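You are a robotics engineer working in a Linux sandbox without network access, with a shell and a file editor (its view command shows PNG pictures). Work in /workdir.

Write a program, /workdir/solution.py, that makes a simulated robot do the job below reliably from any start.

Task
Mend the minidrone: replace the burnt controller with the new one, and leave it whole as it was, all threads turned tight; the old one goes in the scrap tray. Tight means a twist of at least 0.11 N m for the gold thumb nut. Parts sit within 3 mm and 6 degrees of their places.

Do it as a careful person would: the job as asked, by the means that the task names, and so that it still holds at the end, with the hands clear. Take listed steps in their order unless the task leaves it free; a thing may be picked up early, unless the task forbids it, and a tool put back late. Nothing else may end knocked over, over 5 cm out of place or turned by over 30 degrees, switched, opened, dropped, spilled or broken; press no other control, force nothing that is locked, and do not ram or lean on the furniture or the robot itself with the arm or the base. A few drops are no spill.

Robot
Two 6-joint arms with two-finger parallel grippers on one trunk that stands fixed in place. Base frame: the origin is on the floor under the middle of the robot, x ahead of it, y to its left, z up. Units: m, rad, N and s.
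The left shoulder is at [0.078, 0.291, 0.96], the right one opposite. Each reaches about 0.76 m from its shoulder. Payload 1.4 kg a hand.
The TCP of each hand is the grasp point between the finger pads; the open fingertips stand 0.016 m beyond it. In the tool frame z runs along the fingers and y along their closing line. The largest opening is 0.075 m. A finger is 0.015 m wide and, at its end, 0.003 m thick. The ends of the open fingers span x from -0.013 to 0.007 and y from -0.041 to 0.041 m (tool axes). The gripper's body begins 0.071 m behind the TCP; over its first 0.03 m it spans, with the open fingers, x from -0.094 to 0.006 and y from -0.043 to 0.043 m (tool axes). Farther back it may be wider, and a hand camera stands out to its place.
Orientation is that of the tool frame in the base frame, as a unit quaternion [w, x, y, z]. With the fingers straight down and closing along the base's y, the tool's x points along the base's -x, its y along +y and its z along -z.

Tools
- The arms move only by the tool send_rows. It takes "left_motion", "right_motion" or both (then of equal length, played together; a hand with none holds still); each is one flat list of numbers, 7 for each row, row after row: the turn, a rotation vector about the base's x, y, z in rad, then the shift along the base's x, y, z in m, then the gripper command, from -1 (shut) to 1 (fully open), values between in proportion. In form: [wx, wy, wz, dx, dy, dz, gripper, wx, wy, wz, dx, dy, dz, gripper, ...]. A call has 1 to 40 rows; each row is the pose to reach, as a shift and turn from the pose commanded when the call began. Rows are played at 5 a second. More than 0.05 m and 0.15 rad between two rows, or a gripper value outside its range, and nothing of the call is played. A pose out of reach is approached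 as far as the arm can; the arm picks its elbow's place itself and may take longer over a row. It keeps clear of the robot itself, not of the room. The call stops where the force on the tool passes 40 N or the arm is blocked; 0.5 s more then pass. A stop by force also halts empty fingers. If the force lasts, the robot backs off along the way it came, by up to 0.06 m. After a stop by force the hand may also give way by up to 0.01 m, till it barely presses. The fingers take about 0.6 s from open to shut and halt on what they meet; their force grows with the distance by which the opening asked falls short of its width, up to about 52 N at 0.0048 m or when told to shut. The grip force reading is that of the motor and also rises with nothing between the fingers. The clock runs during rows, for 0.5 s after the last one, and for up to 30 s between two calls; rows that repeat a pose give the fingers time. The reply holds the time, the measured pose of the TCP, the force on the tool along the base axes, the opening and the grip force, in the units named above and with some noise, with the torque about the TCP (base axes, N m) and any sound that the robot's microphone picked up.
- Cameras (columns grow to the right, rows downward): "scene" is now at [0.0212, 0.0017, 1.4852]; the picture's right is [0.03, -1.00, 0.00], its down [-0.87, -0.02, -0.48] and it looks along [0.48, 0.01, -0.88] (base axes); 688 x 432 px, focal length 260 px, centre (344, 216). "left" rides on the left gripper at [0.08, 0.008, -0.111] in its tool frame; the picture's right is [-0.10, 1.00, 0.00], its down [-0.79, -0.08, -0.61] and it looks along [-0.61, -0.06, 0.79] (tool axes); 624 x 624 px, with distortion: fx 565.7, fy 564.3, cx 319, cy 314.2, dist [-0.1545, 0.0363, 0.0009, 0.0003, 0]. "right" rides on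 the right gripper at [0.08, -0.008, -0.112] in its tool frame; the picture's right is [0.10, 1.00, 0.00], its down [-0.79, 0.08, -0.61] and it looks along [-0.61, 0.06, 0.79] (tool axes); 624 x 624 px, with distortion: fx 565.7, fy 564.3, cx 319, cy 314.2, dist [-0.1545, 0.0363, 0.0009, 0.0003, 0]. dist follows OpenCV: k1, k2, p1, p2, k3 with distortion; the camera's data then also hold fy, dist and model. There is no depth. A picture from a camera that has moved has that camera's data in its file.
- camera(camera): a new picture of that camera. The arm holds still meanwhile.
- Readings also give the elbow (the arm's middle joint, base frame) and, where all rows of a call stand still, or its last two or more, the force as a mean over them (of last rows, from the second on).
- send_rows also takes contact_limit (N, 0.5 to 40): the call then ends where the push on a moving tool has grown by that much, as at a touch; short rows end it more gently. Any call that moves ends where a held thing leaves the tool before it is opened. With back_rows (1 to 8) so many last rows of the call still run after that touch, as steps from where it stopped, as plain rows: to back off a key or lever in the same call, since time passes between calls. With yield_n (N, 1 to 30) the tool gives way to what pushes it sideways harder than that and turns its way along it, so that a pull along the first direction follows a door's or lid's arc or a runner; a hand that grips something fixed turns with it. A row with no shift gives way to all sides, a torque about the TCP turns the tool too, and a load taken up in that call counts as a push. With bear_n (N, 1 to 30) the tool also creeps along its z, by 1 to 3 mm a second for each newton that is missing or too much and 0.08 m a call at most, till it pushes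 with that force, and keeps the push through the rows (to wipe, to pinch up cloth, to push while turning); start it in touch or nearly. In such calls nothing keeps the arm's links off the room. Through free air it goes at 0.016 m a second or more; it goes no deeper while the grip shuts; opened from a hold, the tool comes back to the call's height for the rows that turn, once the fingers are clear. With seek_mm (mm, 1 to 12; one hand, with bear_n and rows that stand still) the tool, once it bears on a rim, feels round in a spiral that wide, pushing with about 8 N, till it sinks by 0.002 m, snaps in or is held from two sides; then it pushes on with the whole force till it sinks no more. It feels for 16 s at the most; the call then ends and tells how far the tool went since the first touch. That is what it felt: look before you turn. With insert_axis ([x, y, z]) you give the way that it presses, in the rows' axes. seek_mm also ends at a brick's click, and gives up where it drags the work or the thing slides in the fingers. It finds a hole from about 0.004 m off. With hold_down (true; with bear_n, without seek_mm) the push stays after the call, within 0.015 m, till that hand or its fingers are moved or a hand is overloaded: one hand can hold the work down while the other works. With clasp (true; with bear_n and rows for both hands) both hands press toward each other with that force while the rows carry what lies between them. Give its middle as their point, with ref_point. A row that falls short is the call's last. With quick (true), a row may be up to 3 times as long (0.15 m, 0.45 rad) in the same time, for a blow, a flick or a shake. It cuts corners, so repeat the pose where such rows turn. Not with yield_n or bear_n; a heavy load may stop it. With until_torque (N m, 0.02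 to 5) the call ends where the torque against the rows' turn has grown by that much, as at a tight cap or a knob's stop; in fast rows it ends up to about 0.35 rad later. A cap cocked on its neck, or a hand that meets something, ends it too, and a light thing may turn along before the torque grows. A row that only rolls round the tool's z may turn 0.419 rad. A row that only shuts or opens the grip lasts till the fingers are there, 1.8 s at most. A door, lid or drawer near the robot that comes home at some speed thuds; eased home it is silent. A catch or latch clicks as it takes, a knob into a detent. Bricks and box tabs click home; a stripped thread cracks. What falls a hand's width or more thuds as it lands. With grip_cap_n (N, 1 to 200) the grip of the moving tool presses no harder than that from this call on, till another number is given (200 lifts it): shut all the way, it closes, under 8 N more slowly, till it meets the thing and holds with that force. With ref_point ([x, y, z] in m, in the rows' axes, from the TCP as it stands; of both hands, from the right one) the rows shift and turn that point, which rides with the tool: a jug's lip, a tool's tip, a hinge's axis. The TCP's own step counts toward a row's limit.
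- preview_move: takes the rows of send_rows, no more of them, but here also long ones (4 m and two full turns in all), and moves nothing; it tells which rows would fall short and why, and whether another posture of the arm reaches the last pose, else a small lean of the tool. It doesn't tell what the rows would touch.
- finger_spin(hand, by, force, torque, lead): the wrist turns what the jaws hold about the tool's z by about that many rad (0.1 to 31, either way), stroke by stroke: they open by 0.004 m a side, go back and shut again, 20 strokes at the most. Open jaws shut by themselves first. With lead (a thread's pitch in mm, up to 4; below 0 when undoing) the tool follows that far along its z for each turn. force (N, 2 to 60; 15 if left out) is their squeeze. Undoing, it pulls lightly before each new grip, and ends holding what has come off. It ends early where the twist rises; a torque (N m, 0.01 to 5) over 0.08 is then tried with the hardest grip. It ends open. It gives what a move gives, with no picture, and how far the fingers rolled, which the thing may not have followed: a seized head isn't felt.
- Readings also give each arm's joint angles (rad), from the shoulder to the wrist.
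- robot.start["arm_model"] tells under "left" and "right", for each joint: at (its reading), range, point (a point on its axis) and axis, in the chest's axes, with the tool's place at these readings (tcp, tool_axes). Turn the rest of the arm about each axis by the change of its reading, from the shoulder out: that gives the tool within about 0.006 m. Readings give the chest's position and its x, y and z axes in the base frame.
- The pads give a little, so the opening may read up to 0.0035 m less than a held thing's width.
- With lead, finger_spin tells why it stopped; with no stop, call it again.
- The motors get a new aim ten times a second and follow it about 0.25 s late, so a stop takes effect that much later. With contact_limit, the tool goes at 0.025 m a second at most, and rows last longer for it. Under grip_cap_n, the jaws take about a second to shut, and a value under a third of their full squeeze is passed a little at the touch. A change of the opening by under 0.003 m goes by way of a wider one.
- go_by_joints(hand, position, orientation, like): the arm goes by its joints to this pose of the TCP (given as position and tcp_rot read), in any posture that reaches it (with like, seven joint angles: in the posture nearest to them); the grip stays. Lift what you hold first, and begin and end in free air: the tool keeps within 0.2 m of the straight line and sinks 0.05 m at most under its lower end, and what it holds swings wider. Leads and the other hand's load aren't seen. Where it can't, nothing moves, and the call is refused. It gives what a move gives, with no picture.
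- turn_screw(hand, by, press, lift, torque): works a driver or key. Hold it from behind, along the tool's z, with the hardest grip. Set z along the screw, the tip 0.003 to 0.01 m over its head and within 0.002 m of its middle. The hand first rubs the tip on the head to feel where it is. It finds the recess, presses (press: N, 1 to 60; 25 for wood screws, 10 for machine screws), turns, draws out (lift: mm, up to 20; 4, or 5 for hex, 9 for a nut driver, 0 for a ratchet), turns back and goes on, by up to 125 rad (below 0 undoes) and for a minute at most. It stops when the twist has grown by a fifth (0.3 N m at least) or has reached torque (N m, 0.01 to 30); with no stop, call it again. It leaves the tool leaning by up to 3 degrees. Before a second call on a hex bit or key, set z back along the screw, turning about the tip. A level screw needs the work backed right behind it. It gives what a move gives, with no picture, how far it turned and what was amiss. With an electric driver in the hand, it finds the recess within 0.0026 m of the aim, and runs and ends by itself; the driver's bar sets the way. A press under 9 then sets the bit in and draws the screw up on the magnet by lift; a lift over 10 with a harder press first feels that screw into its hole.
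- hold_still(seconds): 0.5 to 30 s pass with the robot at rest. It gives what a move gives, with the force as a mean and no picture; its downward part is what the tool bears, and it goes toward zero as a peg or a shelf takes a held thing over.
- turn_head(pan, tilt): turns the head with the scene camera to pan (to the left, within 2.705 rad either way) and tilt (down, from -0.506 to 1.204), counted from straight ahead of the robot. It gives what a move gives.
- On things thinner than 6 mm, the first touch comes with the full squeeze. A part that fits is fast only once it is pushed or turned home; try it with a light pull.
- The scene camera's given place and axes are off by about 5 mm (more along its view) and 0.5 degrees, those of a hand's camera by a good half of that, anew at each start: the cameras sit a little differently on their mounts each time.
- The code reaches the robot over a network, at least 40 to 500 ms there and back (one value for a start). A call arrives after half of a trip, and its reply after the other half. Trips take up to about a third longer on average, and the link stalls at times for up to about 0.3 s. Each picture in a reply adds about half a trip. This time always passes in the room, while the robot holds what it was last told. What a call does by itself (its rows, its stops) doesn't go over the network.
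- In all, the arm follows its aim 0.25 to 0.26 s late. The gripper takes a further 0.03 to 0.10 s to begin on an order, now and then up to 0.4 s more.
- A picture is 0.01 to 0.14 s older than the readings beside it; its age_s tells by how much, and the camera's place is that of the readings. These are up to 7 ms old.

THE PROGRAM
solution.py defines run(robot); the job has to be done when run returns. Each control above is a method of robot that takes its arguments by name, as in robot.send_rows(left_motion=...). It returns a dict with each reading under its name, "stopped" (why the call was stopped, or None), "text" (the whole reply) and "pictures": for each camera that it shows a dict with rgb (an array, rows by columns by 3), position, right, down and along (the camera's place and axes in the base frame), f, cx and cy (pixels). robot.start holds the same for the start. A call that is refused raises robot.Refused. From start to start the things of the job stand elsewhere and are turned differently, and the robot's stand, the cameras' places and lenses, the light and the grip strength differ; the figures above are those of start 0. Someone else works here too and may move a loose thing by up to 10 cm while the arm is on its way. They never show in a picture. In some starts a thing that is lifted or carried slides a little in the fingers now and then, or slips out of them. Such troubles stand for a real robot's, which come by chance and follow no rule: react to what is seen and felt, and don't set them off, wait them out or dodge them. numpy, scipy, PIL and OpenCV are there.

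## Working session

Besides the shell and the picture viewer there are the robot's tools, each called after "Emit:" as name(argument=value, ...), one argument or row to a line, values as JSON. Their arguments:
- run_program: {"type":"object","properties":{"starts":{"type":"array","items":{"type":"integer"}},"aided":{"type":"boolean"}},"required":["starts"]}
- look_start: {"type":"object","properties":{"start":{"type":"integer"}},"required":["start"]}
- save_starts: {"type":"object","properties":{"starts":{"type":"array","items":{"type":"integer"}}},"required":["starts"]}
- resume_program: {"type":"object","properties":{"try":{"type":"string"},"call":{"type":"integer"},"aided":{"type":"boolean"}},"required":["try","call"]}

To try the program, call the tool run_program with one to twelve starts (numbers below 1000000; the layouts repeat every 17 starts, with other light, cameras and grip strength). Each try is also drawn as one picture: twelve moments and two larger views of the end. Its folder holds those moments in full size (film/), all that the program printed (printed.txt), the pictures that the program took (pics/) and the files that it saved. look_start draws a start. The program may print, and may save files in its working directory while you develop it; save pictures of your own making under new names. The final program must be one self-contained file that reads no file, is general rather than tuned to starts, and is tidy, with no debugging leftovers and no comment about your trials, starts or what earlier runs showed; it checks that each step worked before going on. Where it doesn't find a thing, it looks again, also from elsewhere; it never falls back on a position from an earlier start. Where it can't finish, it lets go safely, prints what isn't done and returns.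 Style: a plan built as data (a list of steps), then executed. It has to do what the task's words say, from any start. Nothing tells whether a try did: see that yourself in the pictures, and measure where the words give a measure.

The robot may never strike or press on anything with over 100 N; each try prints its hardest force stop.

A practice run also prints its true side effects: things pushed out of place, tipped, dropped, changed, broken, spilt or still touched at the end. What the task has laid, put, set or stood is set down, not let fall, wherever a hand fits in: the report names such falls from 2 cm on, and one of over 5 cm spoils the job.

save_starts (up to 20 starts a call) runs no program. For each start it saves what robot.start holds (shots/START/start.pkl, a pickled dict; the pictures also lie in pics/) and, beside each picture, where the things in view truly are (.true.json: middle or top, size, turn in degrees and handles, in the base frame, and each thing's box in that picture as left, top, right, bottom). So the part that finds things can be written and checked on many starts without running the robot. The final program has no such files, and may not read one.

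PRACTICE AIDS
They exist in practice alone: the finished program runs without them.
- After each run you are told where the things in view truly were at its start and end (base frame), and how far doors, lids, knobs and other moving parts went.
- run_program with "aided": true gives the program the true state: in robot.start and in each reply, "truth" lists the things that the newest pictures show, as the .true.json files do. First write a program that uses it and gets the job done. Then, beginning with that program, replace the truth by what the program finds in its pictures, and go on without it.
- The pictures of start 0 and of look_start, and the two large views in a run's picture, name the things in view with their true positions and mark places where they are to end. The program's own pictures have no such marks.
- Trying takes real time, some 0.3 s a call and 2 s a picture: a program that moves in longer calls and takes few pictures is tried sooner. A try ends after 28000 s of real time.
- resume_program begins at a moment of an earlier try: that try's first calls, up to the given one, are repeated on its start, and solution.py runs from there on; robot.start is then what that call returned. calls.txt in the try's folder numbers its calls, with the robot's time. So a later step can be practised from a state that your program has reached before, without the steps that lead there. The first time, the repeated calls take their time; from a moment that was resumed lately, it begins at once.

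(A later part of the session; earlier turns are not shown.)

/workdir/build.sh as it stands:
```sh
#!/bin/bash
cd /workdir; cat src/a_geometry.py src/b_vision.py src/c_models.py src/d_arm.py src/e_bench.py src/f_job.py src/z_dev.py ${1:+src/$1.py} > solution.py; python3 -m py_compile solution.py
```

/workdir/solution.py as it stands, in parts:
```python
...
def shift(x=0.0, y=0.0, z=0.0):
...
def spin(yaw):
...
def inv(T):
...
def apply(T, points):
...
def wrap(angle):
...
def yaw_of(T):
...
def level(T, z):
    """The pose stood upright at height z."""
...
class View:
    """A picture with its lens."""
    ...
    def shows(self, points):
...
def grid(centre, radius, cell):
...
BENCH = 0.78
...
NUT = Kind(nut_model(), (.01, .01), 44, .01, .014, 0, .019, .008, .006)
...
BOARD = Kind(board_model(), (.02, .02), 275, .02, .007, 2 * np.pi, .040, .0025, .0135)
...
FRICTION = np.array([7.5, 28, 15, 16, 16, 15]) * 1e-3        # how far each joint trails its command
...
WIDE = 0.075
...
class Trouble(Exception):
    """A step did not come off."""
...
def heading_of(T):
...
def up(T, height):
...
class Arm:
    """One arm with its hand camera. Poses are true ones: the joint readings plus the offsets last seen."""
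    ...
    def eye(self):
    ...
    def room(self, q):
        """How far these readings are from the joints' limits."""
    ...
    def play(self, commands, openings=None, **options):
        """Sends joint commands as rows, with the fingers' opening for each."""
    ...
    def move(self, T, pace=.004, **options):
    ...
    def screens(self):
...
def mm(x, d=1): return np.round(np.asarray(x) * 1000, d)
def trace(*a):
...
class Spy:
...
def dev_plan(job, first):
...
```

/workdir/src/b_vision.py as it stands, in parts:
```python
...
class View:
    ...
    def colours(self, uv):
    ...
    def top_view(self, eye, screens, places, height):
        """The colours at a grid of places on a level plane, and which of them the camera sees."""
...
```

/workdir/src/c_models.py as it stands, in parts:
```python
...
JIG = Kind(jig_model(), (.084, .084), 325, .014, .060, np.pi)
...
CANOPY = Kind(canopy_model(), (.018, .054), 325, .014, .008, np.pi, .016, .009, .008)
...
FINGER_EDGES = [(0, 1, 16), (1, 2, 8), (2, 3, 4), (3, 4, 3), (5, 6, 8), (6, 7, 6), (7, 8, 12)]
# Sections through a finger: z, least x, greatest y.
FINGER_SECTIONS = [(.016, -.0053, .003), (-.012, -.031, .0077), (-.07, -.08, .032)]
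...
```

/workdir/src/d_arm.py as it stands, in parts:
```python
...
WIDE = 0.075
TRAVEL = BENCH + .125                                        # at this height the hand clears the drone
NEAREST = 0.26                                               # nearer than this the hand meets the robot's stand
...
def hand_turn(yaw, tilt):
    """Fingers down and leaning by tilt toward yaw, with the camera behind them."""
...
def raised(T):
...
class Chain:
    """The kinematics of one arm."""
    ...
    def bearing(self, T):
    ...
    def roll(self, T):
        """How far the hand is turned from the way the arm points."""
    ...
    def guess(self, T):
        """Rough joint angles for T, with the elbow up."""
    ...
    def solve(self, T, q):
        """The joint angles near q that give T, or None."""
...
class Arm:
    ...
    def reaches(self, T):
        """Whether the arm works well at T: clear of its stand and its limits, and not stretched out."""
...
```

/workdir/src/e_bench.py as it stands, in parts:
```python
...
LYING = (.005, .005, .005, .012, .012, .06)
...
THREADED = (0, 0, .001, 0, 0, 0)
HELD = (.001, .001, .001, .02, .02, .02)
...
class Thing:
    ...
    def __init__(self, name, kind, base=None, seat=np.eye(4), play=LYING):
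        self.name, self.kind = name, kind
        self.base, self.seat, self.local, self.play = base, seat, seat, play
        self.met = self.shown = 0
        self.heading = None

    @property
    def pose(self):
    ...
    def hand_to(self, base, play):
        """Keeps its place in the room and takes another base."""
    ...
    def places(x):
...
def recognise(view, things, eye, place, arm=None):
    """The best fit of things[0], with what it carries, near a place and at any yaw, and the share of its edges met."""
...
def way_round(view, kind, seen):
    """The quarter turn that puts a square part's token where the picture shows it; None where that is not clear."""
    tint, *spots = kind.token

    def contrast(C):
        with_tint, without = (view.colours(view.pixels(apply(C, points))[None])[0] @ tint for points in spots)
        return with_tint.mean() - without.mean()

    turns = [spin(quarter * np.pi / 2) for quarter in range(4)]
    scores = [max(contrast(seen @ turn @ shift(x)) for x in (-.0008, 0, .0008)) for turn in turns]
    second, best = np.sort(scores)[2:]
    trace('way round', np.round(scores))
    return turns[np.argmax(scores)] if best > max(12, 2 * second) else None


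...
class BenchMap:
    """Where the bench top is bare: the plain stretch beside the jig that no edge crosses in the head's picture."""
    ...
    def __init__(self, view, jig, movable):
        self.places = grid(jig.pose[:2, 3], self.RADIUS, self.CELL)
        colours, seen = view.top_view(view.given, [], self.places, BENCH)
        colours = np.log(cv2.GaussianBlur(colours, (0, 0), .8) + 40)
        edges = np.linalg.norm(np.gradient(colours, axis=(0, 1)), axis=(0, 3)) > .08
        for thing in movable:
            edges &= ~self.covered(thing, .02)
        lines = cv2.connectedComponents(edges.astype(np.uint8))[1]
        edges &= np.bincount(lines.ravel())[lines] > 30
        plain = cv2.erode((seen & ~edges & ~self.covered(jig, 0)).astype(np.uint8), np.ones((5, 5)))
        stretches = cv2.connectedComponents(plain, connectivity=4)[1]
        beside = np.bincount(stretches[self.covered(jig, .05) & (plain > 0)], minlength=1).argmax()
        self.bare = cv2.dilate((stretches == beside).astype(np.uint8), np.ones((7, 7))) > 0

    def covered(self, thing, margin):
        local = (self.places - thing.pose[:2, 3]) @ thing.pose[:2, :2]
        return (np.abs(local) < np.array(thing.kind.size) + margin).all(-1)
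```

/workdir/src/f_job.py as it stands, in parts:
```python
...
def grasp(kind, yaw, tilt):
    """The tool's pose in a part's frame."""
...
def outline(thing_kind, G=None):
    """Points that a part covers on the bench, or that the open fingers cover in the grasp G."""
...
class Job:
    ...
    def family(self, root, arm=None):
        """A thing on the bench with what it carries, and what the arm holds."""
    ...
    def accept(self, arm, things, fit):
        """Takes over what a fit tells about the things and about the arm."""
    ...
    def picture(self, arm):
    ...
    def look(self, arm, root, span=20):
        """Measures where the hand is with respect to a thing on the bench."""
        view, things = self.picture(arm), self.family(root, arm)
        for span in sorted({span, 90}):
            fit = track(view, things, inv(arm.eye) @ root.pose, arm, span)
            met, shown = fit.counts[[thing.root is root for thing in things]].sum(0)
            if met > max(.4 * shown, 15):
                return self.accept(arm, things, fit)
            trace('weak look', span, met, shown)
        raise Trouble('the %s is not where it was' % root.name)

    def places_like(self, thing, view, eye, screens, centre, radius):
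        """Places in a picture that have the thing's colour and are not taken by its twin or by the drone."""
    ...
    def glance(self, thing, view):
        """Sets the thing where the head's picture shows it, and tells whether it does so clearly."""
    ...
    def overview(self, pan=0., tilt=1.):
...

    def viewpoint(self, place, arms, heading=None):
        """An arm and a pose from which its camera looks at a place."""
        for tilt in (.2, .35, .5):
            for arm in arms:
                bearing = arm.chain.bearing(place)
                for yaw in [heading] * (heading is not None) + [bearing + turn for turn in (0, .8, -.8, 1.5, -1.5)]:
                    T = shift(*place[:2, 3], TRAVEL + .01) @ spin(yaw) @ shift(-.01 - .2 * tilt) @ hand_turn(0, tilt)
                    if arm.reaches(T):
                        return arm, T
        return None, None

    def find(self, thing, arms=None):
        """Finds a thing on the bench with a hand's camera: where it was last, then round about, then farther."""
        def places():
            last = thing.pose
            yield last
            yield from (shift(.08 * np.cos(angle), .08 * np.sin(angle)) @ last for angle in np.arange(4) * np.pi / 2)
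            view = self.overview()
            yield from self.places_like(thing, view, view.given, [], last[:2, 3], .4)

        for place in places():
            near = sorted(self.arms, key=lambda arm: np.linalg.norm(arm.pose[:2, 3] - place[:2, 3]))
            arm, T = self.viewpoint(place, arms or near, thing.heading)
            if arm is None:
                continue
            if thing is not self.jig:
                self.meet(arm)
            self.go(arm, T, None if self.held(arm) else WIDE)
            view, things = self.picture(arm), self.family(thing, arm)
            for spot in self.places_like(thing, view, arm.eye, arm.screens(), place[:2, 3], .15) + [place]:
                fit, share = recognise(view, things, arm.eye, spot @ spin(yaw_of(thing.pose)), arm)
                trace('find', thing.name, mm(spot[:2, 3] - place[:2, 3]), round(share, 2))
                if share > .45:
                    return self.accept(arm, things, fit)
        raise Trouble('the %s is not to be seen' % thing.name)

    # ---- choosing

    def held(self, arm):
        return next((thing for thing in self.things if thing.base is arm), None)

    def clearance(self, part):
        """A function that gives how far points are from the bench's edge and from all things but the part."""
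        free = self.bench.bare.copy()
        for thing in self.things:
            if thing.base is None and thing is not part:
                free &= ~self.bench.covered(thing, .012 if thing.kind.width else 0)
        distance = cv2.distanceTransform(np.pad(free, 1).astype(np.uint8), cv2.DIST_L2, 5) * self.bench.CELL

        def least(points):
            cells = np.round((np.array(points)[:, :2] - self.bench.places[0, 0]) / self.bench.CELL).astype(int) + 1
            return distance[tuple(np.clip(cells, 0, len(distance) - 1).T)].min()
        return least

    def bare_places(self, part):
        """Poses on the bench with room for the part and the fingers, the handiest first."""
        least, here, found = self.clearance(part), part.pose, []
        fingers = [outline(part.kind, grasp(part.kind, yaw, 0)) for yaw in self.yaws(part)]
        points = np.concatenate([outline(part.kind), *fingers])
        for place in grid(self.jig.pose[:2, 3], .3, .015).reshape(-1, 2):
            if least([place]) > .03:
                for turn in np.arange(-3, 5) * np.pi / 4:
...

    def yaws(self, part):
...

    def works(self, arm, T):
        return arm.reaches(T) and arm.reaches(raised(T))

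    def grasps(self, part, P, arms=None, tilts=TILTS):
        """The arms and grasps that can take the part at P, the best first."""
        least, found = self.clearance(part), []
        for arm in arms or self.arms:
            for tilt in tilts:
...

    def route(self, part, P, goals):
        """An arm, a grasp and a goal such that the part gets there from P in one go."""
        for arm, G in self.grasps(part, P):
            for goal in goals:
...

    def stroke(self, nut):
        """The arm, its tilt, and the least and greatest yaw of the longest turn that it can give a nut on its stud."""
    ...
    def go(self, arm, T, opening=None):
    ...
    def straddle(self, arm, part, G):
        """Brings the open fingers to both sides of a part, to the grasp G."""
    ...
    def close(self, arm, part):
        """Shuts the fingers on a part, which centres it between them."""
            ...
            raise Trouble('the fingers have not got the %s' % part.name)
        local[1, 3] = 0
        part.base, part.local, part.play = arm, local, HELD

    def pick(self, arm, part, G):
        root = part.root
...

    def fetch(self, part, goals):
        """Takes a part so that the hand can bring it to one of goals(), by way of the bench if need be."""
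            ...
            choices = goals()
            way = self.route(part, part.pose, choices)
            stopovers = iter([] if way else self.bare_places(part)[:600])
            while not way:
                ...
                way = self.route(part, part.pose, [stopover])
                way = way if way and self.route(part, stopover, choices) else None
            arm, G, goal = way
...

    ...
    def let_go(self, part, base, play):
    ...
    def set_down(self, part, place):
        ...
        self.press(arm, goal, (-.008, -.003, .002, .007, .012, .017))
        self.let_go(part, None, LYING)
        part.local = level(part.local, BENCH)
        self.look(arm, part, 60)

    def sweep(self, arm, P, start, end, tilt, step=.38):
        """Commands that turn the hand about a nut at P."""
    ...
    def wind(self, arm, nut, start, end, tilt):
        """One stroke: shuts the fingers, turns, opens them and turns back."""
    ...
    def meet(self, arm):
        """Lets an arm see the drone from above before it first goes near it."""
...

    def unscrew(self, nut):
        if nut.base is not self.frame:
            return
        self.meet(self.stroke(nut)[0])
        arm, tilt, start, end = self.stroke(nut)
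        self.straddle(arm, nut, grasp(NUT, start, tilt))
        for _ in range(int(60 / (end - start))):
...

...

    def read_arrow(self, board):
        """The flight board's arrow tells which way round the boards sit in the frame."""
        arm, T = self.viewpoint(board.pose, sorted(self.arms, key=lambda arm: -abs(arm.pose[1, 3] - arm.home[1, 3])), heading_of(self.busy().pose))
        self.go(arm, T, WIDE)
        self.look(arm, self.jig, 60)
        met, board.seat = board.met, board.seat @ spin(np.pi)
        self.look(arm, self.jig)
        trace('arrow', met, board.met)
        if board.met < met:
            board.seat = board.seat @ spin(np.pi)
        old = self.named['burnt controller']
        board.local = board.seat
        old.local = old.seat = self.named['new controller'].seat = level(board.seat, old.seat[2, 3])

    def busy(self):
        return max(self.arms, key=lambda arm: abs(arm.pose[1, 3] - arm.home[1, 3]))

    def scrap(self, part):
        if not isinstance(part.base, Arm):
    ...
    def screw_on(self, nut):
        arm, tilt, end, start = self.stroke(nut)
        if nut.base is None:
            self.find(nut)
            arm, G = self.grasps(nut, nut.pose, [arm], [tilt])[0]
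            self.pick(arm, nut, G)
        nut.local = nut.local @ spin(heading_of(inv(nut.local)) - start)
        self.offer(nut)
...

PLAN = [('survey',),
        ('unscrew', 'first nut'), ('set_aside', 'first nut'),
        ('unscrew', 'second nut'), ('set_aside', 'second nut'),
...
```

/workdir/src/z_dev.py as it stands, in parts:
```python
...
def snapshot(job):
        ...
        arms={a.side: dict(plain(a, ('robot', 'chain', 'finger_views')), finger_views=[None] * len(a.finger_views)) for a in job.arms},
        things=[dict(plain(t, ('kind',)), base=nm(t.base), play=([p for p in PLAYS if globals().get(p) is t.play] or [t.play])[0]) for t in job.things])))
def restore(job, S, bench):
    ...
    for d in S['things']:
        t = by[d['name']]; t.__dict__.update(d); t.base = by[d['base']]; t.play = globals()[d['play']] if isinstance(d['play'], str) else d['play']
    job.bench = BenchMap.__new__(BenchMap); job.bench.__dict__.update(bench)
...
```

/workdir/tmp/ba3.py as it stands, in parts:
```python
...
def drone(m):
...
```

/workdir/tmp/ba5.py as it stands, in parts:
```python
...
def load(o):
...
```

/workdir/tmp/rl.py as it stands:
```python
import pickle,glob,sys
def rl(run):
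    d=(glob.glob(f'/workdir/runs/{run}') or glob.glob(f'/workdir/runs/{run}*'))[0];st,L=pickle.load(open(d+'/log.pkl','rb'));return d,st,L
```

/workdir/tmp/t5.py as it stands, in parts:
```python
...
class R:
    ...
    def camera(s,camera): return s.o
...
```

```bash
cd /workdir; python3 - <<'E'
p='src/e_bench.py';s=open(p).read()
s=s.replace("""        return with_tint.mean() - without.mean()
""","""        return (with_tint.mean() - without.mean()) * view.shows(apply(C, spots[1])).all()
""").replace("best > max(12, 2 * second)","best > max(18, 2 * second)")
open(p,'w').write(s)
p='src/f_job.py';s=open(p).read()
a=s.index("    def find(self, thing");b=s.index("    # ---- choosing")
s=s[:a]+'''    def haunts(self, thing):
        """Where to look for a thing: where it was last, then round about, then wherever the head sees its colour."""
        last = thing.pose
        yield last
        yield from (shift(.08 * np.cos(angle), .08 * np.sin(angle)) @ last for angle in np.arange(4) * np.pi / 2)
        view = self.overview()
        yield from self.places_like(thing, view, view.given, [], last[:2, 3], .4)

    def spot(self, arm, thing, place):
        """Takes a picture and finds the thing in it. Else gives the place, if any, that is worth a closer look."""
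        view, things, period = self.picture(arm), self.family(thing, arm), thing.kind.period
        spots = self.places_like(thing, view, arm.eye, arm.screens(), place[:2, 3], .15)
        for spot in spots + [level(place, BENCH)]:
            fit, share = recognise(view, things, arm.eye, shift(*spot[:3, 3]) @ spin(yaw_of(thing.pose)), arm)
            turned = wrap(yaw_of(thing.pose) - yaw_of(arm.eye @ fit.seen))
            turn = spin(np.round(turned / period) * period if period else turned)
            trace('find', thing.name, mm(spot[:2, 3] - place[:2, 3]), round(share, 2), round(turned, 2))
            if share > .5 and thing.kind.token:
                turn = way_round(view, thing.kind, fit.seen)
            if share > .5 and turn is not None:
                return self.accept(arm, things, fit._replace(seen=fit.seen @ turn)) or True, None
        return False, spots[0] if spots else None

    def find(self, thing, arms=None):
        """Finds a thing on the bench with a hand's camera."""
        for place in self.haunts(thing):
            for turn in (0, .7, -.7):
                near = sorted(self.arms, key=lambda arm: np.linalg.norm(arm.pose[:2, 3] - place[:2, 3]))
                arm, T = self.viewpoint(place, arms or near, thing.heading, turn)
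                if arm is None:
                    break
                if thing is not self.jig:
                    self.meet(arm)
                self.go(arm, T, None if self.held(arm) else WIDE)
                found, place = self.spot(arm, thing, place)
                if found:
                    return arm
                if place is None:
                    break
        raise Trouble('the %s is not to be seen' % thing.name)

'''+s[b:]
s=s.replace("""    def viewpoint(self, place, arms, heading=None):""","""    def viewpoint(self, place, arms, heading=None, aside=0):""")
s=s.replace("@ spin(yaw) @ shift(-.01 - .2 * tilt)","@ spin(yaw + aside) @ shift(-.01 - .2 * tilt)")
a=s.index("    def read_arrow(self");b=s.index("    def busy(")
s=s[:a]+'''    def read_arrow(self, board):
        """The flight board's arrow tells which way round the boards sit in the frame."""
        arms = sorted(self.arms, key=lambda arm: -np.linalg.norm(arm.pose[:2, 3] - arm.home[:2, 3]))
        for aside in (0, .7, -.7):
            arm, T = self.viewpoint(board.pose, arms, heading_of(arms[0].pose), aside)
            self.go(arm, T, WIDE)
            view = self.look(arm, self.jig, 60)
            turn = way_round(view, BOARD, inv(arm.eye) @ board.pose)
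            if turn is not None:
                board.local = board.seat = board.seat @ turn
                old, new = self.named['burnt controller'], self.named['new controller']
                old.local = old.seat = new.seat = level(board.seat, old.seat[2, 3])
                return
        raise Trouble('the arrow on the %s is not to be seen' % board.name)

'''+s[s.index("    def scrap(self"):]
s=s.replace("""                return self.accept(arm, things, fit)
            trace('weak look'""","""                self.accept(arm, things, fit)
                return view
            trace('weak look'""")
open(p,'w').write(s)
E
./build.sh
cat > tmp/mock.py <<'E'
"""planning-only mock: ideal arm, no vision"""
import pickle,json,glob,sys,time,copy
exec(open('/workdir/solution.py').read())
from PIL import Image
def shot(s):
    st=pickle.load(open(f'/workdir/shots/{s}/start.pkl','rb'));T={}
    for f in glob.glob(f'/workdir/shots/{s}/pics/*.true.json'):
        for t in json.load(open(f))['things']: T[t['name']]=t
    return st,T
def scene(s):
    for k in (s,s+17):
        f=sorted(glob.glob(f'/workdir/runs/019_start{k}/pics/*_scene.png'))
        if f: return dict(json.load(open(f[-1][:-3]+'json')),rgb=np.array(Image.open(f[-1]).convert('RGB')))
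class Fake:
    class Refused(Exception): pass
    def __init__(s,st): s.start=st;s.rows=0;s.calls=0
def mplay(self,commands,openings=None,**o):
    for c in commands:
        assert self.room(c)>-.02,'limit'
        self.q=np.clip(self.q,c-FRICTION,c+FRICTION)
    self.command=commands[-1]
    if openings is not None: self.opening=self.gap=np.broadcast_to(openings,len(commands))[-1]
    SPY.t+=len(commands)*.2+.8;SPY.n+=1
    return dict(stopped=None)
Arm.play=mplay
def mlook(self,arm,root,span=20):
    SPY.t+=.5;SPY.n+=1;arm.anchors=[(arm.pose,arm.offsets)]
Job.look=mlook
def mspot(self,arm,thing,place):
    thing.local=TRUE.pop(thing.name,thing.local);mlook(self,arm,thing);return True,None
Job.spot=mspot
def way_round(*a): return np.eye(4)
def mclose(self,arm,part):
    part.hand_to(arm,HELD)
Job.close=mclose
def mpress(self,arm,goal,depths): arm.move(goal);return 0
Job.press=mpress
def munscrew(self,nut):
    self.meet(self.stroke(nut)[0]);arm,tilt,start,end=self.stroke(nut);self.straddle(arm,nut,grasp(NUT,start,tilt))
    self.wind(arm,nut,start,end,tilt);self.close(arm,nut);arm.play(self.sweep(arm,nut.pose,start,end,tilt));arm.move(up(arm.pose,.02))
Job.unscrew=munscrew
def trace_stop(job):
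    nut=job.named[job.step[1]];job.let_go(nut,job.frame,THREADED)
for s in map(int,sys.argv[1:]):
    st,T=shot(s);sc=scene(s) or scene(0);SPY=Spy(Fake(st));TEXT.clear();t0=time.time()
    job=Job(SPY);d=T['minidrone frame']['centre'];n=T['new controller']
    job.jig.local=shift(d[0],d[1],BENCH);job.tray.local=shift(d[0]-.013,d[1]+.172,BENCH)
    job.named['new controller'].local=shift(*n['centre'][:2],BENCH)@spin(np.radians(n['yaw']+90))@shift(0,-.004);TRUE={}
    if scene(s): job.bench=BenchMap(View(sc),job.jig,[job.tray,job.named['new controller']])
    else:
        b=job.bench=BenchMap.__new__(BenchMap);b.places=grid(d,b.RADIUS,b.CELL);r=b.places-d[:2]
        b.bare=(r[...,0]>-.135)&(r[...,1]<.27)&(r[...,0]<.25)&(r[...,1]>-.4)&~((r[...,0]>.12)&(r[...,1]<-.1))
    try: dev_plan(job,1)
    except Exception: trace(traceback.format_exc())
    print('START',s,'sim %.0f real %.0f'%(SPY.t,time.time()-t0))
    for l in TEXT:
        if any(k in l for k in('route','stroke','Trace')): print('  ',l)
E
python3 tmp/mock.py 1 4
```

```text
START 1 sim 308 real 10
     0.0 n=0 stroke right [ 0.26 -1.21  2.39]
     7.1 n=3 stroke right [ 0.26 -1.21  2.39]
    41.2 n=18 stroke right [ 0.26 -1.05  2.55]
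    41.2 n=18 stroke right [ 0.26 -1.05  2.55]
    78.7 n=33 route canopy right [ -60. -225.    0.] 0.0 1.57
   107.3 n=48 route flight board right [  75. -240.    0.] 0.0 1.57
   144.0 n=66 route burnt controller left [-13. 172.   4.] 1.57 -1.57
   179.9 n=84 route new controller right [ 0.  0. 26.] 0.0 2.04
   214.1 n=102 route flight board right [ 0.  0. 35.] 0.0 1.57
   245.7 n=120 route canopy right [ 0.  0. 52.] 0.0 1.57
   272.2 n=136 stroke right [ 0.26 -1.21  2.39]
   302.7 n=153 stroke left [ 0.26 -2.54  1.06]
   307.8 n=155 Traceback (most recent call last):
  File "/workdir/tmp/mock.py", line 53, in <module>
    try: dev_plan(job,1)
         ~~~~~~~~^^^^^^^
  File "<string>", line 1369, in dev_plan
  File "<string>", line 1267, in screw_on
IndexError: list index out of range

START 4 sim 71 real 38
     0.0 n=0 stroke left [ 0.5  -1.56  0.64]
     6.9 n=3 stroke left [ 0.5  -1.56  0.64]
    38.0 n=18 stroke left [ 0.34 -1.6   1.  ]
    38.0 n=18 stroke left [ 0.34 -1.6   1.  ]
    71.1 n=33 Traceback (most recent call last):
  File "/workdir/tmp/mock.py", line 53, in <module>
    try: dev_plan(job,1)
         ~~~~~~~~^^^^^^^
  File "<string>", line 1369, in dev_plan
  File "<string>", line 1204, in set_aside
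  File "<string>", line 1081, in fetch
Trouble: no arm can move the canopy
```

```bash
cd /workdir; cat > tmp/r3.py <<'E'
exec(open('/workdir/tmp/lib.py').read());exec(open('/workdir/src/f_job.py').read())
st,T=shot(4);print(Chain(st,'left').range.T)
for s in (4,0,6,8):
  st,T=shot(s);d=T['minidrone frame']['centre'];print(s,d)
  for side in ('left','right'):
    c=Chain(st,side)
    for yaw in (-np.pi/2,np.pi/2):
      for tilt in (.0,.22,.42):
        r=[]
        for z in (.0265+.002,.052+.009,.125):
            P=shift(d[0],d[1],BENCH+z)@hand_turn(yaw,tilt);q=c.solve(P,c.guess(P))
            r.append(None if q is None else np.round(q,2).tolist())
        if r[0] and abs(c.roll(P))<2.1: print(side,round(yaw,1),tilt,*r)
E
python3 tmp/r3.py
```

```text
[[-2.583 -1.536  0.035 -1.536  0.035 -2.059]
 [ 3.019  2.059  3.054  1.536  3.107  2.059]]
4 [0.534, 0.11, 0.815]
left -1.6 0.0 [0.46, 1.39, 0.25, 1.5, 1.57, -1.11] None None
left -1.6 0.22 [0.39, 1.1, 0.81, 1.15, 1.37, -1.17] [0.39, 1.09, 0.69, 1.27, 1.37, -1.17] None
left -1.6 0.42 [0.33, 1.01, 1.0, 0.99, 1.17, -1.21] [0.33, 0.98, 0.92, 1.09, 1.17, -1.21] [0.33, 1.0, 0.63, 1.37, 1.17, -1.21]
left 1.6 0.0 [0.3, 1.04, 0.95, 1.15, 1.57, 1.87] [0.3, 1.02, 0.87, 1.26, 1.57, 1.87] [0.3, 1.06, 0.54, 1.55, 1.57, 1.87]
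left 1.6 0.22 [0.37, 1.16, 0.7, 1.37, 1.78, 1.95] [0.37, 1.17, 0.55, 1.5, 1.78, 1.95] None
0 [0.484, 0.06, 0.815]
left -1.6 0.0 [0.59, 1.13, 0.77, 1.24, 1.57, -0.98] [0.59, 1.12, 0.66, 1.36, 1.57, -0.98] None
left -1.6 0.22 [0.53, 0.96, 1.08, 0.99, 1.38, -1.03] [0.53, 0.93, 1.0, 1.09, 1.38, -1.03] [0.53, 0.93, 0.75, 1.35, 1.38, -1.03]
left -1.6 0.42 [0.46, 0.86, 1.27, 0.81, 1.2, -1.07] [0.46, 0.82, 1.21, 0.91, 1.2, -1.07] [0.46, 0.79, 1.02, 1.14, 1.2, -1.07]
left 1.6 0.0 [0.43, 0.9, 1.22, 1.03, 1.57, 2.0] [0.43, 0.86, 1.16, 1.13, 1.57, 2.0] [0.43, 0.83, 0.95, 1.36, 1.57, 2.0]
left 1.6 0.22 [0.5, 1.01, 0.98, 1.25, 1.76, 2.08] [0.5, 0.99, 0.9, 1.36, 1.76, 2.08] [0.5, 1.02, 0.58, 1.65, 1.76, 2.08]
left 1.6 0.42 [0.56, 1.2, 0.63, 1.55, 1.92, 2.18] [0.56, 1.23, 0.45, 1.7, 1.92, 2.18] None
right 1.6 0.42 [0.66, 1.21, 0.62, 1.05, 1.24, -0.86] [0.66, 1.24, 0.44, 1.2, 1.24, -0.86] None
6 [0.484, -0.09, 0.815]
right -1.6 0.0 [0.37, 0.85, 1.31, 0.98, 1.57, 1.94] [0.37, 0.81, 1.25, 1.09, 1.57, 1.94] [0.37, 0.77, 1.06, 1.31, 1.57, 1.94]
right -1.6 0.22 [0.45, 0.94, 1.12, 1.18, 1.77, 2.03] [0.45, 0.91, 1.05, 1.28, 1.77, 2.03] [0.45, 0.9, 0.81, 1.53, 1.77, 2.03]
right -1.6 0.42 [0.51, 1.07, 0.88, 1.41, 1.93, 2.12] [0.51, 1.06, 0.78, 1.52, 1.93, 2.12] None
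right 1.6 0.0 [0.54, 1.03, 0.97, 1.14, 1.57, -1.03] [0.54, 1.01, 0.88, 1.25, 1.57, -1.03] [0.54, 1.04, 0.57, 1.54, 1.57, -1.03]
right 1.6 0.22 [0.47, 0.9, 1.2, 0.95, 1.38, -1.09] [0.47, 0.86, 1.13, 1.05, 1.38, -1.09] [0.47, 0.84, 0.91, 1.29, 1.38, -1.09]
right 1.6 0.42 [0.41, 0.82, 1.35, 0.8, 1.19, -1.13] [0.41, 0.78, 1.29, 0.9, 1.19, -1.13] [0.41, 0.73, 1.11, 1.12, 1.19, -1.13]
8 [0.434, 0.11, 0.815]
left -1.6 0.0 [0.56, 0.79, 1.41, 0.94, 1.57, -1.01] [0.56, 0.75, 1.36, 1.04, 1.57, -1.01] [0.56, 0.7, 1.18, 1.26, 1.57, -1.01]
left -1.6 0.22 [0.48, 0.69, 1.57, 0.78, 1.38, -1.08] [0.48, 0.64, 1.52, 0.88, 1.38, -1.08] [0.48, 0.58, 1.36, 1.1, 1.38, -1.08]
left -1.6 0.42 [0.41, 0.62, 1.7, 0.64, 1.19, -1.13] [0.41, 0.57, 1.64, 0.75, 1.19, -1.13] [0.41, 0.5, 1.49, 0.98, 1.19, -1.13]
left 1.6 0.0 [0.37, 0.65, 1.66, 0.83, 1.57, 1.94] [0.37, 0.6, 1.61, 0.94, 1.57, 1.94] [0.37, 0.53, 1.46, 1.16, 1.57, 1.94]
left 1.6 0.22 [0.46, 0.72, 1.52, 1.0, 1.77, 2.04] [0.46, 0.67, 1.46, 1.11, 1.77, 2.04] [0.46, 0.62, 1.29, 1.33, 1.77, 2.04]
left 1.6 0.42 [0.53, 0.82, 1.36, 1.19, 1.93, 2.14] [0.53, 0.78, 1.3, 1.29, 1.93, 2.14] [0.53, 0.73, 1.12, 1.51, 1.93, 2.14]
right 1.6 0.42 [0.8, 1.15, 0.74, 0.94, 1.28, -0.73] [0.8, 1.14, 0.62, 1.07, 1.28, -0.73] None
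```

```bash
cd /workdir; cat >> tmp/mock.py <<'E'
if __import__('os').environ.get('DBG'):
    c=job.named['canopy'];print(c.pose,job.grasps(c,c.pose),len(job.bare_places(c)))
    a=job.arms[1];T=raised(c.pose@grasp(CANOPY,-np.pi/2,.42));print(T,a.chain.solve(T,a.chain.guess(T)))
E
DBG=1 python3 tmp/mock.py 4 | tail -20
```

```text
    71.1 n=33 Traceback (most recent call last):
  File "/workdir/tmp/mock.py", line 53, in <module>
    try: dev_plan(job,1)
         ~~~~~~~~^^^^^^^
  File "<string>", line 1369, in dev_plan
  File "<string>", line 1204, in set_aside
  File "<string>", line 1081, in fetch
Trouble: no arm can move the canopy

[[1.    0.    0.    0.534]
 [0.    1.    0.    0.11 ]
 [0.    0.    1.    0.832]
 [0.    0.    0.    1.   ]] [(<__main__.Arm object at 0x7fa56c7f7d90>, array([[-0.    ,  1.    ,  0.    , -0.    ],
       [ 0.9131,  0.    , -0.4078,  0.0063],
       [-0.4078,  0.    , -0.9131,  0.0259],
       [ 0.    ,  0.    ,  0.    ,  1.    ]]))] 959
[[-0.      1.      0.      0.534 ]
 [ 0.9131  0.     -0.4078  0.1163]
 [-0.4078  0.     -0.9131  0.905 ]
 [ 0.      0.      0.      1.    ]] [ 0.3181  0.9857  0.6576  1.3596  1.1731 -1.2245]
```

```bash
cd /workdir; cat >> tmp/mock.py <<'E'
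if __import__('os').environ.get('MAP'):
    b=job.bench;im=np.dstack([b.bare*120]*3).astype(np.uint8)
    for t in job.things:
        if t.base is None: im[b.covered(t,0)]=(200,60,60)
    for P in job.bare_places(job.named['canopy']):
        i,j=np.round((P[:2,3]-b.places[0,0])/b.CELL).astype(int);im[i,j]=(0,255,0)
    v=View(sc);col,_=v.top_view(v.given,[],b.places,BENCH)
    sheet_=np.hstack([cv2.resize(x[::-1,::-1],None,fx=3,fy=3,interpolation=cv2.INTER_NEAREST) for x in (im,col.astype(np.uint8))]);cv2.imwrite('/workdir/tmp/a.png',sheet_[...,::-1])
E
MAP=1 python3 tmp/mock.py 4 | tail -2
```

```text
Trouble: no arm can move the canopy
```

View /workdir/tmp/a.png

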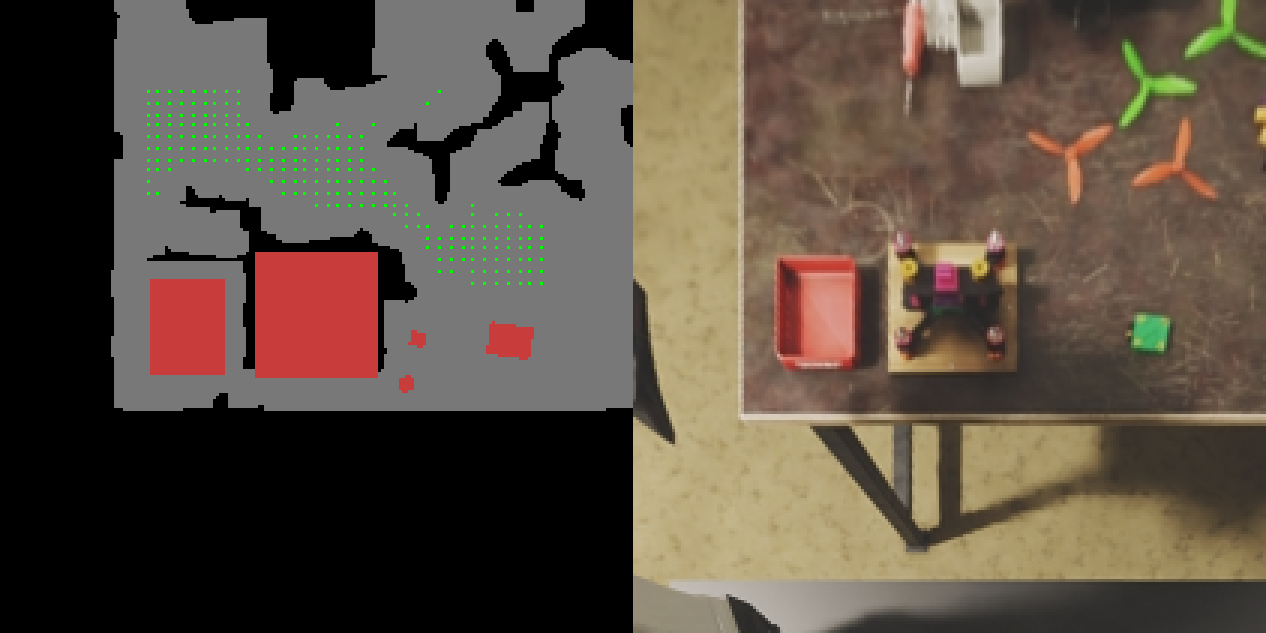

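```bash
cd /workdir; ls runs/015_start1/film; python3 -c "
from PIL import Image
import glob
f=sorted(glob.glob('runs/015_start1/film/*'))
im=[Image.open(x).convert('RGB') for x in f];print([i.size for i in im])
a=im[5];b=im[-2]
w=Image.new('RGB',(a.width+b.width,max(a.height,b.height)));w.paste(a,(0,0));w.paste(b,(a.width,0));w.save('tmp/a.png')"
```

```text
00_106s.png
01_120s.png
02_133s.png
03_151s.png
04_175s.png
05_205s.png
06_234s.png
07_263s.png
08_293s.png
09_327s.png
10_365s.png
11_397s.png
[(640, 400), (640, 400), (640, 400), (640, 400), (640, 400), (640, 400), (640, 400), (640, 400), (640, 400), (640, 400), (640, 400), (640, 400)]
```

View /workdir/tmp/a.png

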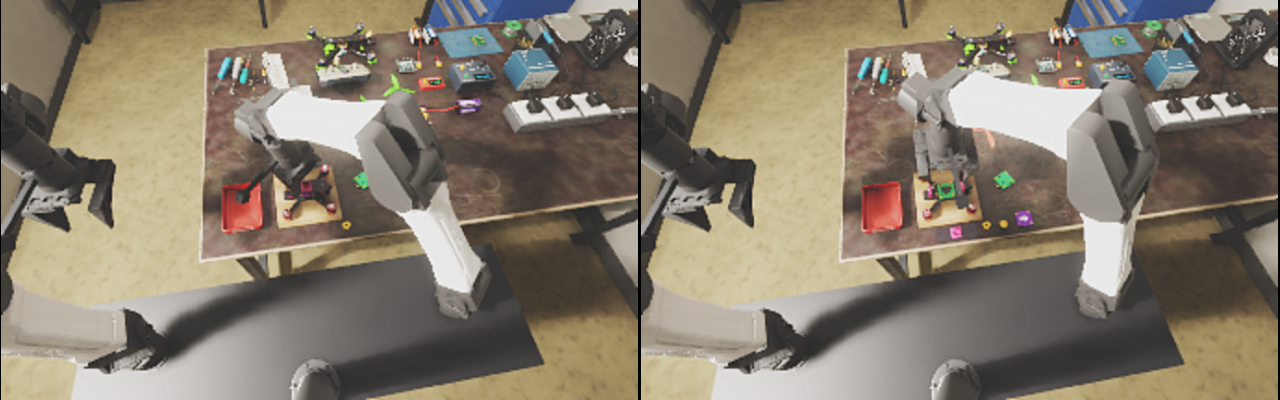

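```bash
cd /workdir; python3 - <<'E'
p='src/f_job.py';s=open(p).read()
def rep(a,b,cnt=1):
    global s
    assert a in s,a
    s=s.replace(a,b)
rep('''        for thing in self.things:
            if thing.base is None and thing is not part:
                free &= ~self.bench.covered(thing, .012 if thing.kind.width else 0)
''','''        for thing in self.things:
            P = thing.pose if thing.base is None else thing.berth
            if P is not None and thing is not part:
                free &= ~self.bench.covered(thing.kind, P, .012 if thing.kind.width else 0)
''')
rep('''        fingers = [outline(part.kind, grasp(part.kind, yaw, 0)) for yaw in self.yaws(part)]
''','''        fingers = [outline(part.kind, grasp(part.kind, yaw, 0)) for yaw in (-np.pi / 2, np.pi / 2)]
''')
rep("            if least([place]) > .03:","            if least([place]) > .02:")
rep('''    def works(self, arm, T):
        return arm.reaches(T) and arm.reaches(raised(T))
''','''    def works(self, arm, T):
        """Whether the arm gets to T from above, with its camera clear of the drone."""
        camera = apply(inv(self.jig.pose) @ T, CAMERA_CHIN)
        top = .073 if any(thing.kind is NUT and thing.base is self.frame for thing in self.things) else .060
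        clear = (np.abs(camera[:, :2]).max(1) > .085) | (camera[:, 2] > top + .007)
        return clear.all() and arm.reaches(T) and arm.reaches(raised(T))
''')
rep('''    def route(self, part, P, goals):
        """An arm, a grasp and a goal such that the part gets there from P in one go."""
        for arm, G in self.grasps(part, P):''','''    def route(self, part, P, goals, *means):
        """An arm, a grasp and a goal such that the part gets there from P in one go."""
        for arm, G in self.grasps(part, P, *means):''')
rep("    def fetch(self, part, goals):","    def fetch(self, part, goals, *means):")
rep("way = self.route(part, part.pose, choices)\n","way = self.route(part, part.pose, choices, *means)\n")
rep("self.route(part, stopover, choices) else","self.route(part, stopover, choices, *means) else")
rep('''        local[1, 3] = 0
''','''        local[1, 3] = 0
        if part.kind is NUT:
            local = local @ spin(heading_of(inv(local)) - np.pi / 2)
''')
rep('''    def unscrew(self, nut):
        if nut.base is not self.frame:
            return
        self.meet(self.stroke(nut)[0])
        arm, tilt, start, end = self.stroke(nut)
''','''    def make_room(self, part):
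        """Keeps a place on the bench for a large part, so that the nuts do not take it."""
        way = self.route(part, part.pose, self.bare_places(part))
        part.berth = way and way[2]

    def unscrew(self, nut):
        if nut.base is not self.frame:
            return
        arm, tilt, start, end = nut.stroke = self.stroke(nut)
''')
rep('''        arm, tilt, end, start = self.stroke(nut)
        if nut.base is None:
            self.find(nut)
            arm, G = self.grasps(nut, nut.pose, [arm], [tilt])[0]
            self.pick(arm, nut, G)
''','''        arm, tilt, end, start = nut.stroke
        if nut.base is None:
            self.fetch(nut, lambda: [self.frame.pose @ nut.seat @ spin(start - yaw) for yaw in self.yaws(nut)], [arm], [tilt])
''')
rep("""PLAN = [('survey',),
""","""PLAN = [('survey',), ('make_room', 'canopy'), ('make_room', 'flight board'),
""")
rep('''        self.let_go(part, None, LYING)
        part.local = level(part.local, BENCH)
''','''        self.let_go(part, None, LYING)
        part.local, part.berth = level(part.local, BENCH), None
''')
open(p,'w').write(s)
p='src/e_bench.py';s=open(p).read()
rep("        self.heading = None\n","        self.heading = self.berth = self.stroke = None\n")
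rep("self.covered(thing, .02)","self.covered(thing.kind, thing.pose, .02)")
rep("self.covered(jig, 0)","self.covered(JIG, jig.pose, 0)")
rep("self.covered(jig, .05)","self.covered(JIG, jig.pose, .05)")
rep('''    def covered(self, thing, margin):
        local = (self.places - thing.pose[:2, 3]) @ thing.pose[:2, :2]
        return (np.abs(local) < np.array(thing.kind.size) + margin).all(-1)''','''    def covered(self, kind, P, margin):
        return (np.abs((self.places - P[:2, 3]) @ P[:2, :2]) < np.array(kind.size) + margin).all(-1)''')
open(p,'w').write(s)
p='src/c_models.py';s=open(p).read()
rep("# Sections through a finger","CAMERA_CHIN = [(.097, y, -.098) for y in (-.03, .03)]           # the lowest edge of the camera's housing\n# Sections through a finger")
open(p,'w').write(s)
p='src/z_dev.py';s=open(p).read()
rep("things=[dict(plain(t, ('kind',)), base","things=[dict(plain(t, ('kind',)), stroke=t.stroke and (t.stroke[0].side, *t.stroke[1:]), base")
rep("t.base = by[d['base']];","t.base = by[d['base']]; t.stroke = d['stroke'] and (by[d['stroke'][0]], *d['stroke'][1:]);")
open(p,'w').write(s)
p='tmp/mock.py';s=open(p).read()
rep("self.meet(self.stroke(nut)[0]);arm,tilt,start,end=self.stroke(nut);","arm,tilt,start,end=nut.stroke=self.stroke(nut);")
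rep("    part.hand_to(arm,HELD)\n","    part.hand_to(arm,HELD)\n    if part.kind is NUT: part.local=part.local@spin(heading_of(inv(part.local))-np.pi/2)\n")
rep("b.covered(t,0)","b.covered(t.kind,t.pose,0)")
open(p,'w').write(s)
E
./build.sh; time python3 tmp/mock.py 4 0 6 13
```

```text
START 4 sim 22 real 2
     0.0 n=0 stroke left [ 0.5  -1.56  0.64]
    22.3 n=11 Traceback (most recent call last):
  File "/workdir/tmp/mock.py", line 54, in <module>
    try: dev_plan(job,1)
         ~~~~~~~~^^^^^^^
  File "<string>", line 1378, in dev_plan
  File "/workdir/tmp/mock.py", line 41, in munscrew
    self.wind(arm,nut,start,end,tilt);self.close(arm,nut);arm.play(self.sweep(arm,nut.pose,start,end,tilt));arm.move(up(arm.pose,.02))
                                                                   ~~~~~~~~~~^^^^^^^^^^^^^^^^^^^^^^^^^^^^^
  File "<string>", line 1140, in sweep
  File "<string>", line 548, in angles
Trouble: a pose is out of reach

START 0 sim 23 real 29
     0.0 n=0 stroke left [ 0.5  -1.79  0.61]
    23.3 n=11 Traceback (most recent call last):
  File "/workdir/tmp/mock.py", line 54, in <module>
    try: dev_plan(job,1)
         ~~~~~~~~^^^^^^^
  File "<string>", line 1378, in dev_plan
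  File "/workdir/tmp/mock.py", line 41, in munscrew
    self.wind(arm,nut,start,end,tilt);self.close(arm,nut);arm.play(self.sweep(arm,nut.pose,start,end,tilt));arm.move(up(arm.pose,.02))
                                                                   ~~~~~~~~~~^^^^^^^^^^^^^^^^^^^^^^^^^^^^^
  File "<string>", line 1140, in sweep
  File "<string>", line 548, in angles
Trouble: a pose is out of reach

START 6 sim 25 real 5
     0.0 n=0 stroke right [ 0.26 -1.22  1.98]
    24.7 n=11 Traceback (most recent call last):
  File "/workdir/tmp/mock.py", line 54, in <module>
    try: dev_plan(job,1)
         ~~~~~~~~^^^^^^^
  File "<string>", line 1378, in dev_plan
  File "/workdir/tmp/mock.py", line 41, in munscrew
    self.wind(arm,nut,start,end,tilt);self.close(arm,nut);arm.play(self.sweep(arm,nut.pose,start,end,tilt));arm.move(up(arm.pose,.02))
                                                                   ~~~~~~~~~~^^^^^^^^^^^^^^^^^^^^^^^^^^^^^
  File "<string>", line 1140, in sweep
  File "<string>", line 548, in angles
Trouble: a pose is out of reach

START 13 sim 24 real 1
     0.0 n=0 stroke right [ 0.26 -1.32  2.28]
    23.5 n=11 Traceback (most recent call last):
  File "/workdir/tmp/mock.py", line 54, in <module>
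    try: dev_plan(job,1)
         ~~~~~~~~^^^^^^^
  File "<string>", line 1378, in dev_plan
  File "/workdir/tmp/mock.py", line 41, in munscrew
    self.wind(arm,nut,start,end,tilt);self.close(arm,nut);arm.play(self.sweep(arm,nut.pose,start,end,tilt));arm.move(up(arm.pose,.02))
                                                                   ~~~~~~~~~~^^^^^^^^^^^^^^^^^^^^^^^^^^^^^
  File "<string>", line 1140, in sweep
  File "<string>", line 548, in angles
Trouble: a pose is out of reach

real	0m37.959s
user	0m38.029s
sys	0m0.092s
```

```bash
cd /workdir; sed -i 's/self.close(arm,nut);arm.play(self.sweep(arm,nut.pose,start,end,tilt))/P=nut.pose;self.close(arm,nut);arm.play(self.sweep(arm,P,start,end,tilt))/' tmp/mock.py; sed -i 's/TRAVEL = BENCH + .125 /TRAVEL = BENCH + .12  /' src/d_arm.py; ./build.sh; time python3 tmp/mock.py 4 0 6 13
```

```text
START 4 sim 103 real 67
     0.0 n=0 stroke left [ 0.5  -1.56  0.64]
    38.0 n=18 stroke left [ 0.26 -1.6   1.  ]
    71.3 n=33 route canopy left [ -60. -150.    0.] 0.79 -1.57
   103.3 n=48 Traceback (most recent call last):
  File "/workdir/tmp/mock.py", line 54, in <module>
    try: dev_plan(job,1)
         ~~~~~~~~^^^^^^^
  File "<string>", line 1378, in dev_plan
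  File "<string>", line 1215, in set_aside
  File "<string>", line 1088, in fetch
Trouble: no arm can move the flight board

START 0 sim 65 real 67
     0.0 n=0 stroke left [ 0.42 -1.79  0.61]
    39.8 n=18 stroke left [ 0.26 -2.14  1.26]
    64.8 n=28 Traceback (most recent call last):
  File "/workdir/tmp/mock.py", line 54, in <module>
    try: dev_plan(job,1)
         ~~~~~~~~^^^^^^^
  File "<string>", line 1378, in dev_plan
  File "<string>", line 1215, in set_aside
  File "<string>", line 1079, in fetch
  File "<string>", line 1104, in put_aside
Trouble: there is no room for the second nut

START 6 sim 365 real 19
     0.0 n=0 stroke right [ 0.26 -1.22  1.98]
    40.8 n=18 stroke right [ 0.34 -0.86  1.94]
    76.1 n=33 route canopy right [ -30. -165.    0.] 0.0 1.57
   104.5 n=48 route flight board right [   0. -270.    0.] 0.0 1.57
   141.4 n=66 route burnt controller right [-13. 172.   4.] -0.79 1.57
   179.1 n=84 route new controller right [  45. -195.    0.] -0.19 -0.19
   208.2 n=98 route new controller right [ 0.  0. 26.] 0.0 1.38
   242.0 n=116 route flight board right [ 0.  0. 35.] 0.0 1.57
   273.0 n=134 route canopy right [ 0.  0. 52.] 0.0 1.57
   302.4 n=152 route first nut right [  0. -42.  54.] 1.19 0.41
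   333.9 n=169 route second nut right [ 0. 42. 54.] 0.37 0.37
START 13 sim 347 real 7
     0.0 n=0 stroke right [ 0.26 -1.32  2.28]
    42.2 n=18 stroke right [ 0.26 -1.14  2.46]
    75.9 n=33 route canopy right [120.   0.   0.] 0.0 1.57
   102.9 n=48 route flight board right [  15. -120.    0.] 0.0 1.57
   130.1 n=63 route burnt controller right [-13. 172.   4.] -1.57 1.57
   163.0 n=80 route new controller right [ -75. -135.    0.] 0.07 0.07
   189.7 n=94 route new controller right [ 0.  0. 26.] 0.0 1.64
   224.7 n=112 route flight board right [ 0.  0. 35.] 0.0 1.57
   253.9 n=130 route canopy right [ 0.  0. 52.] 0.0 1.57
   282.5 n=148 route first nut right [  0. -42.  54.] 0.71 -0.08
   315.0 n=165 route second nut right [ 0. 42. 54.] 1.68 0.89
real	2m41.077s
user	2m39.561s
sys	0m0.196s
```

```bash
cd /workdir; cat > tmp/r4.py <<'E'
import sys;sys.argv=sys.argv[:1]
exec(open('/workdir/tmp/mock.py').read().split('for s in map')[0])
ims=[]
for s in (0,4):
    st,T=shot(s);sc=scene(s);SPY=Spy(Fake(st));job=Job(SPY);v=View(sc)
    job.glance(job.jig,v);loose=[job.tray,job.named['new controller']]
    for t in loose: t.local=job.jig.pose;job.glance(t,v)
    b=job.bench=BenchMap(v,job.jig,loose);col,_=v.top_view(v.given,[],b.places,BENCH)
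    im=(col*(.45+.55*b.bare[...,None])).astype(np.uint8);arm=job.arms[1];arm.anchors=[1]
    for i in range(0,len(im),3):
        for j in range(0,len(im),3):
            P=shift(*b.places[i,j],BENCH)
            if not b.bare[i,j]: continue
            for tilt,c in ((.42,(0,0,255)),(.26,(0,255,0))):
                G=P@grasp(NUT,arm.chain.bearing(P),tilt)
                if arm.reaches(G) and arm.reaches(raised(G)): im[i,j]=c
    ims.append(cv2.resize(im[::-1,::-1][40:160,10:200],None,fx=3.5,fy=3.5,interpolation=cv2.INTER_NEAREST))
cv2.imwrite('/workdir/tmp/a.png',np.hstack(ims)[...,::-1])
E
python3 tmp/r4.py
```

```text
(no output)
```

View /workdir/tmp/a.png

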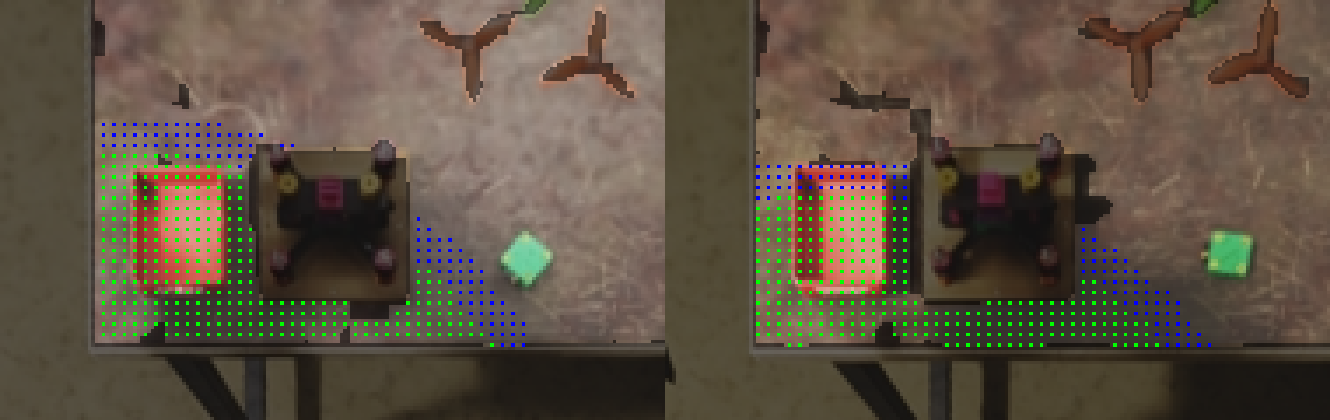

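```bash
cd /workdir; cat > tmp/r5.py <<'E'
import sys;args=sys.argv[1:];sys.argv=sys.argv[:1]
exec(open('/workdir/tmp/mock.py').read().split('for s in map')[0])
ims=[];D={}
import os
if os.path.exists('tmp/glance.pkl'): D=pickle.load(open('tmp/glance.pkl','rb'))
for s in range(17):
    sc=scene(s)
    if not sc: continue
    st,T=shot(s);SPY=Spy(Fake(st));job=Job(SPY);v=View(sc);loose=[job.tray,job.named['new controller']]
    if s not in D:
        job.glance(job.jig,v)
        for t in loose: t.local=job.jig.pose;job.glance(t,v)
        D[s]=[t.local for t in [job.jig]+loose]
    for t,P in zip([job.jig]+loose,D[s]): t.local=P
    b=job.bench=BenchMap(v,job.jig,loose);col,_=v.top_view(v.given,[],b.places,BENCH)
    im=col.copy();im[~b.bare]=im[~b.bare]*.5+[0,0,127]
    ims.append(cv2.resize(im.astype(np.uint8)[::-1,::-1][30:160,20:200],None,fx=2,fy=2,interpolation=cv2.INTER_NEAREST))
pickle.dump(D,open('tmp/glance.pkl','wb'))
cv2.imwrite('/workdir/tmp/a.png',np.vstack([np.hstack(ims[i:i+4]) for i in (0,4,8)])[...,::-1])
E
python3 - <<'E'
p='/workdir/src/e_bench.py';s=open(p).read()
a="""        edges = np.linalg.norm(np.gradient(colours, axis=(0, 1)), axis=(0, 3)) > .08
"""
b="""        colours -= .35 * colours.mean(-1, keepdims=True)     # a shadow changes the brightness alone
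        edges = np.linalg.norm(np.gradient(colours, axis=(0, 1)), axis=(0, 3)) > .075
"""
assert a in s;open(p,'w').write(s.replace(a,b))
E
./build.sh; python3 tmp/r5.py
```

```text
(no output)
```

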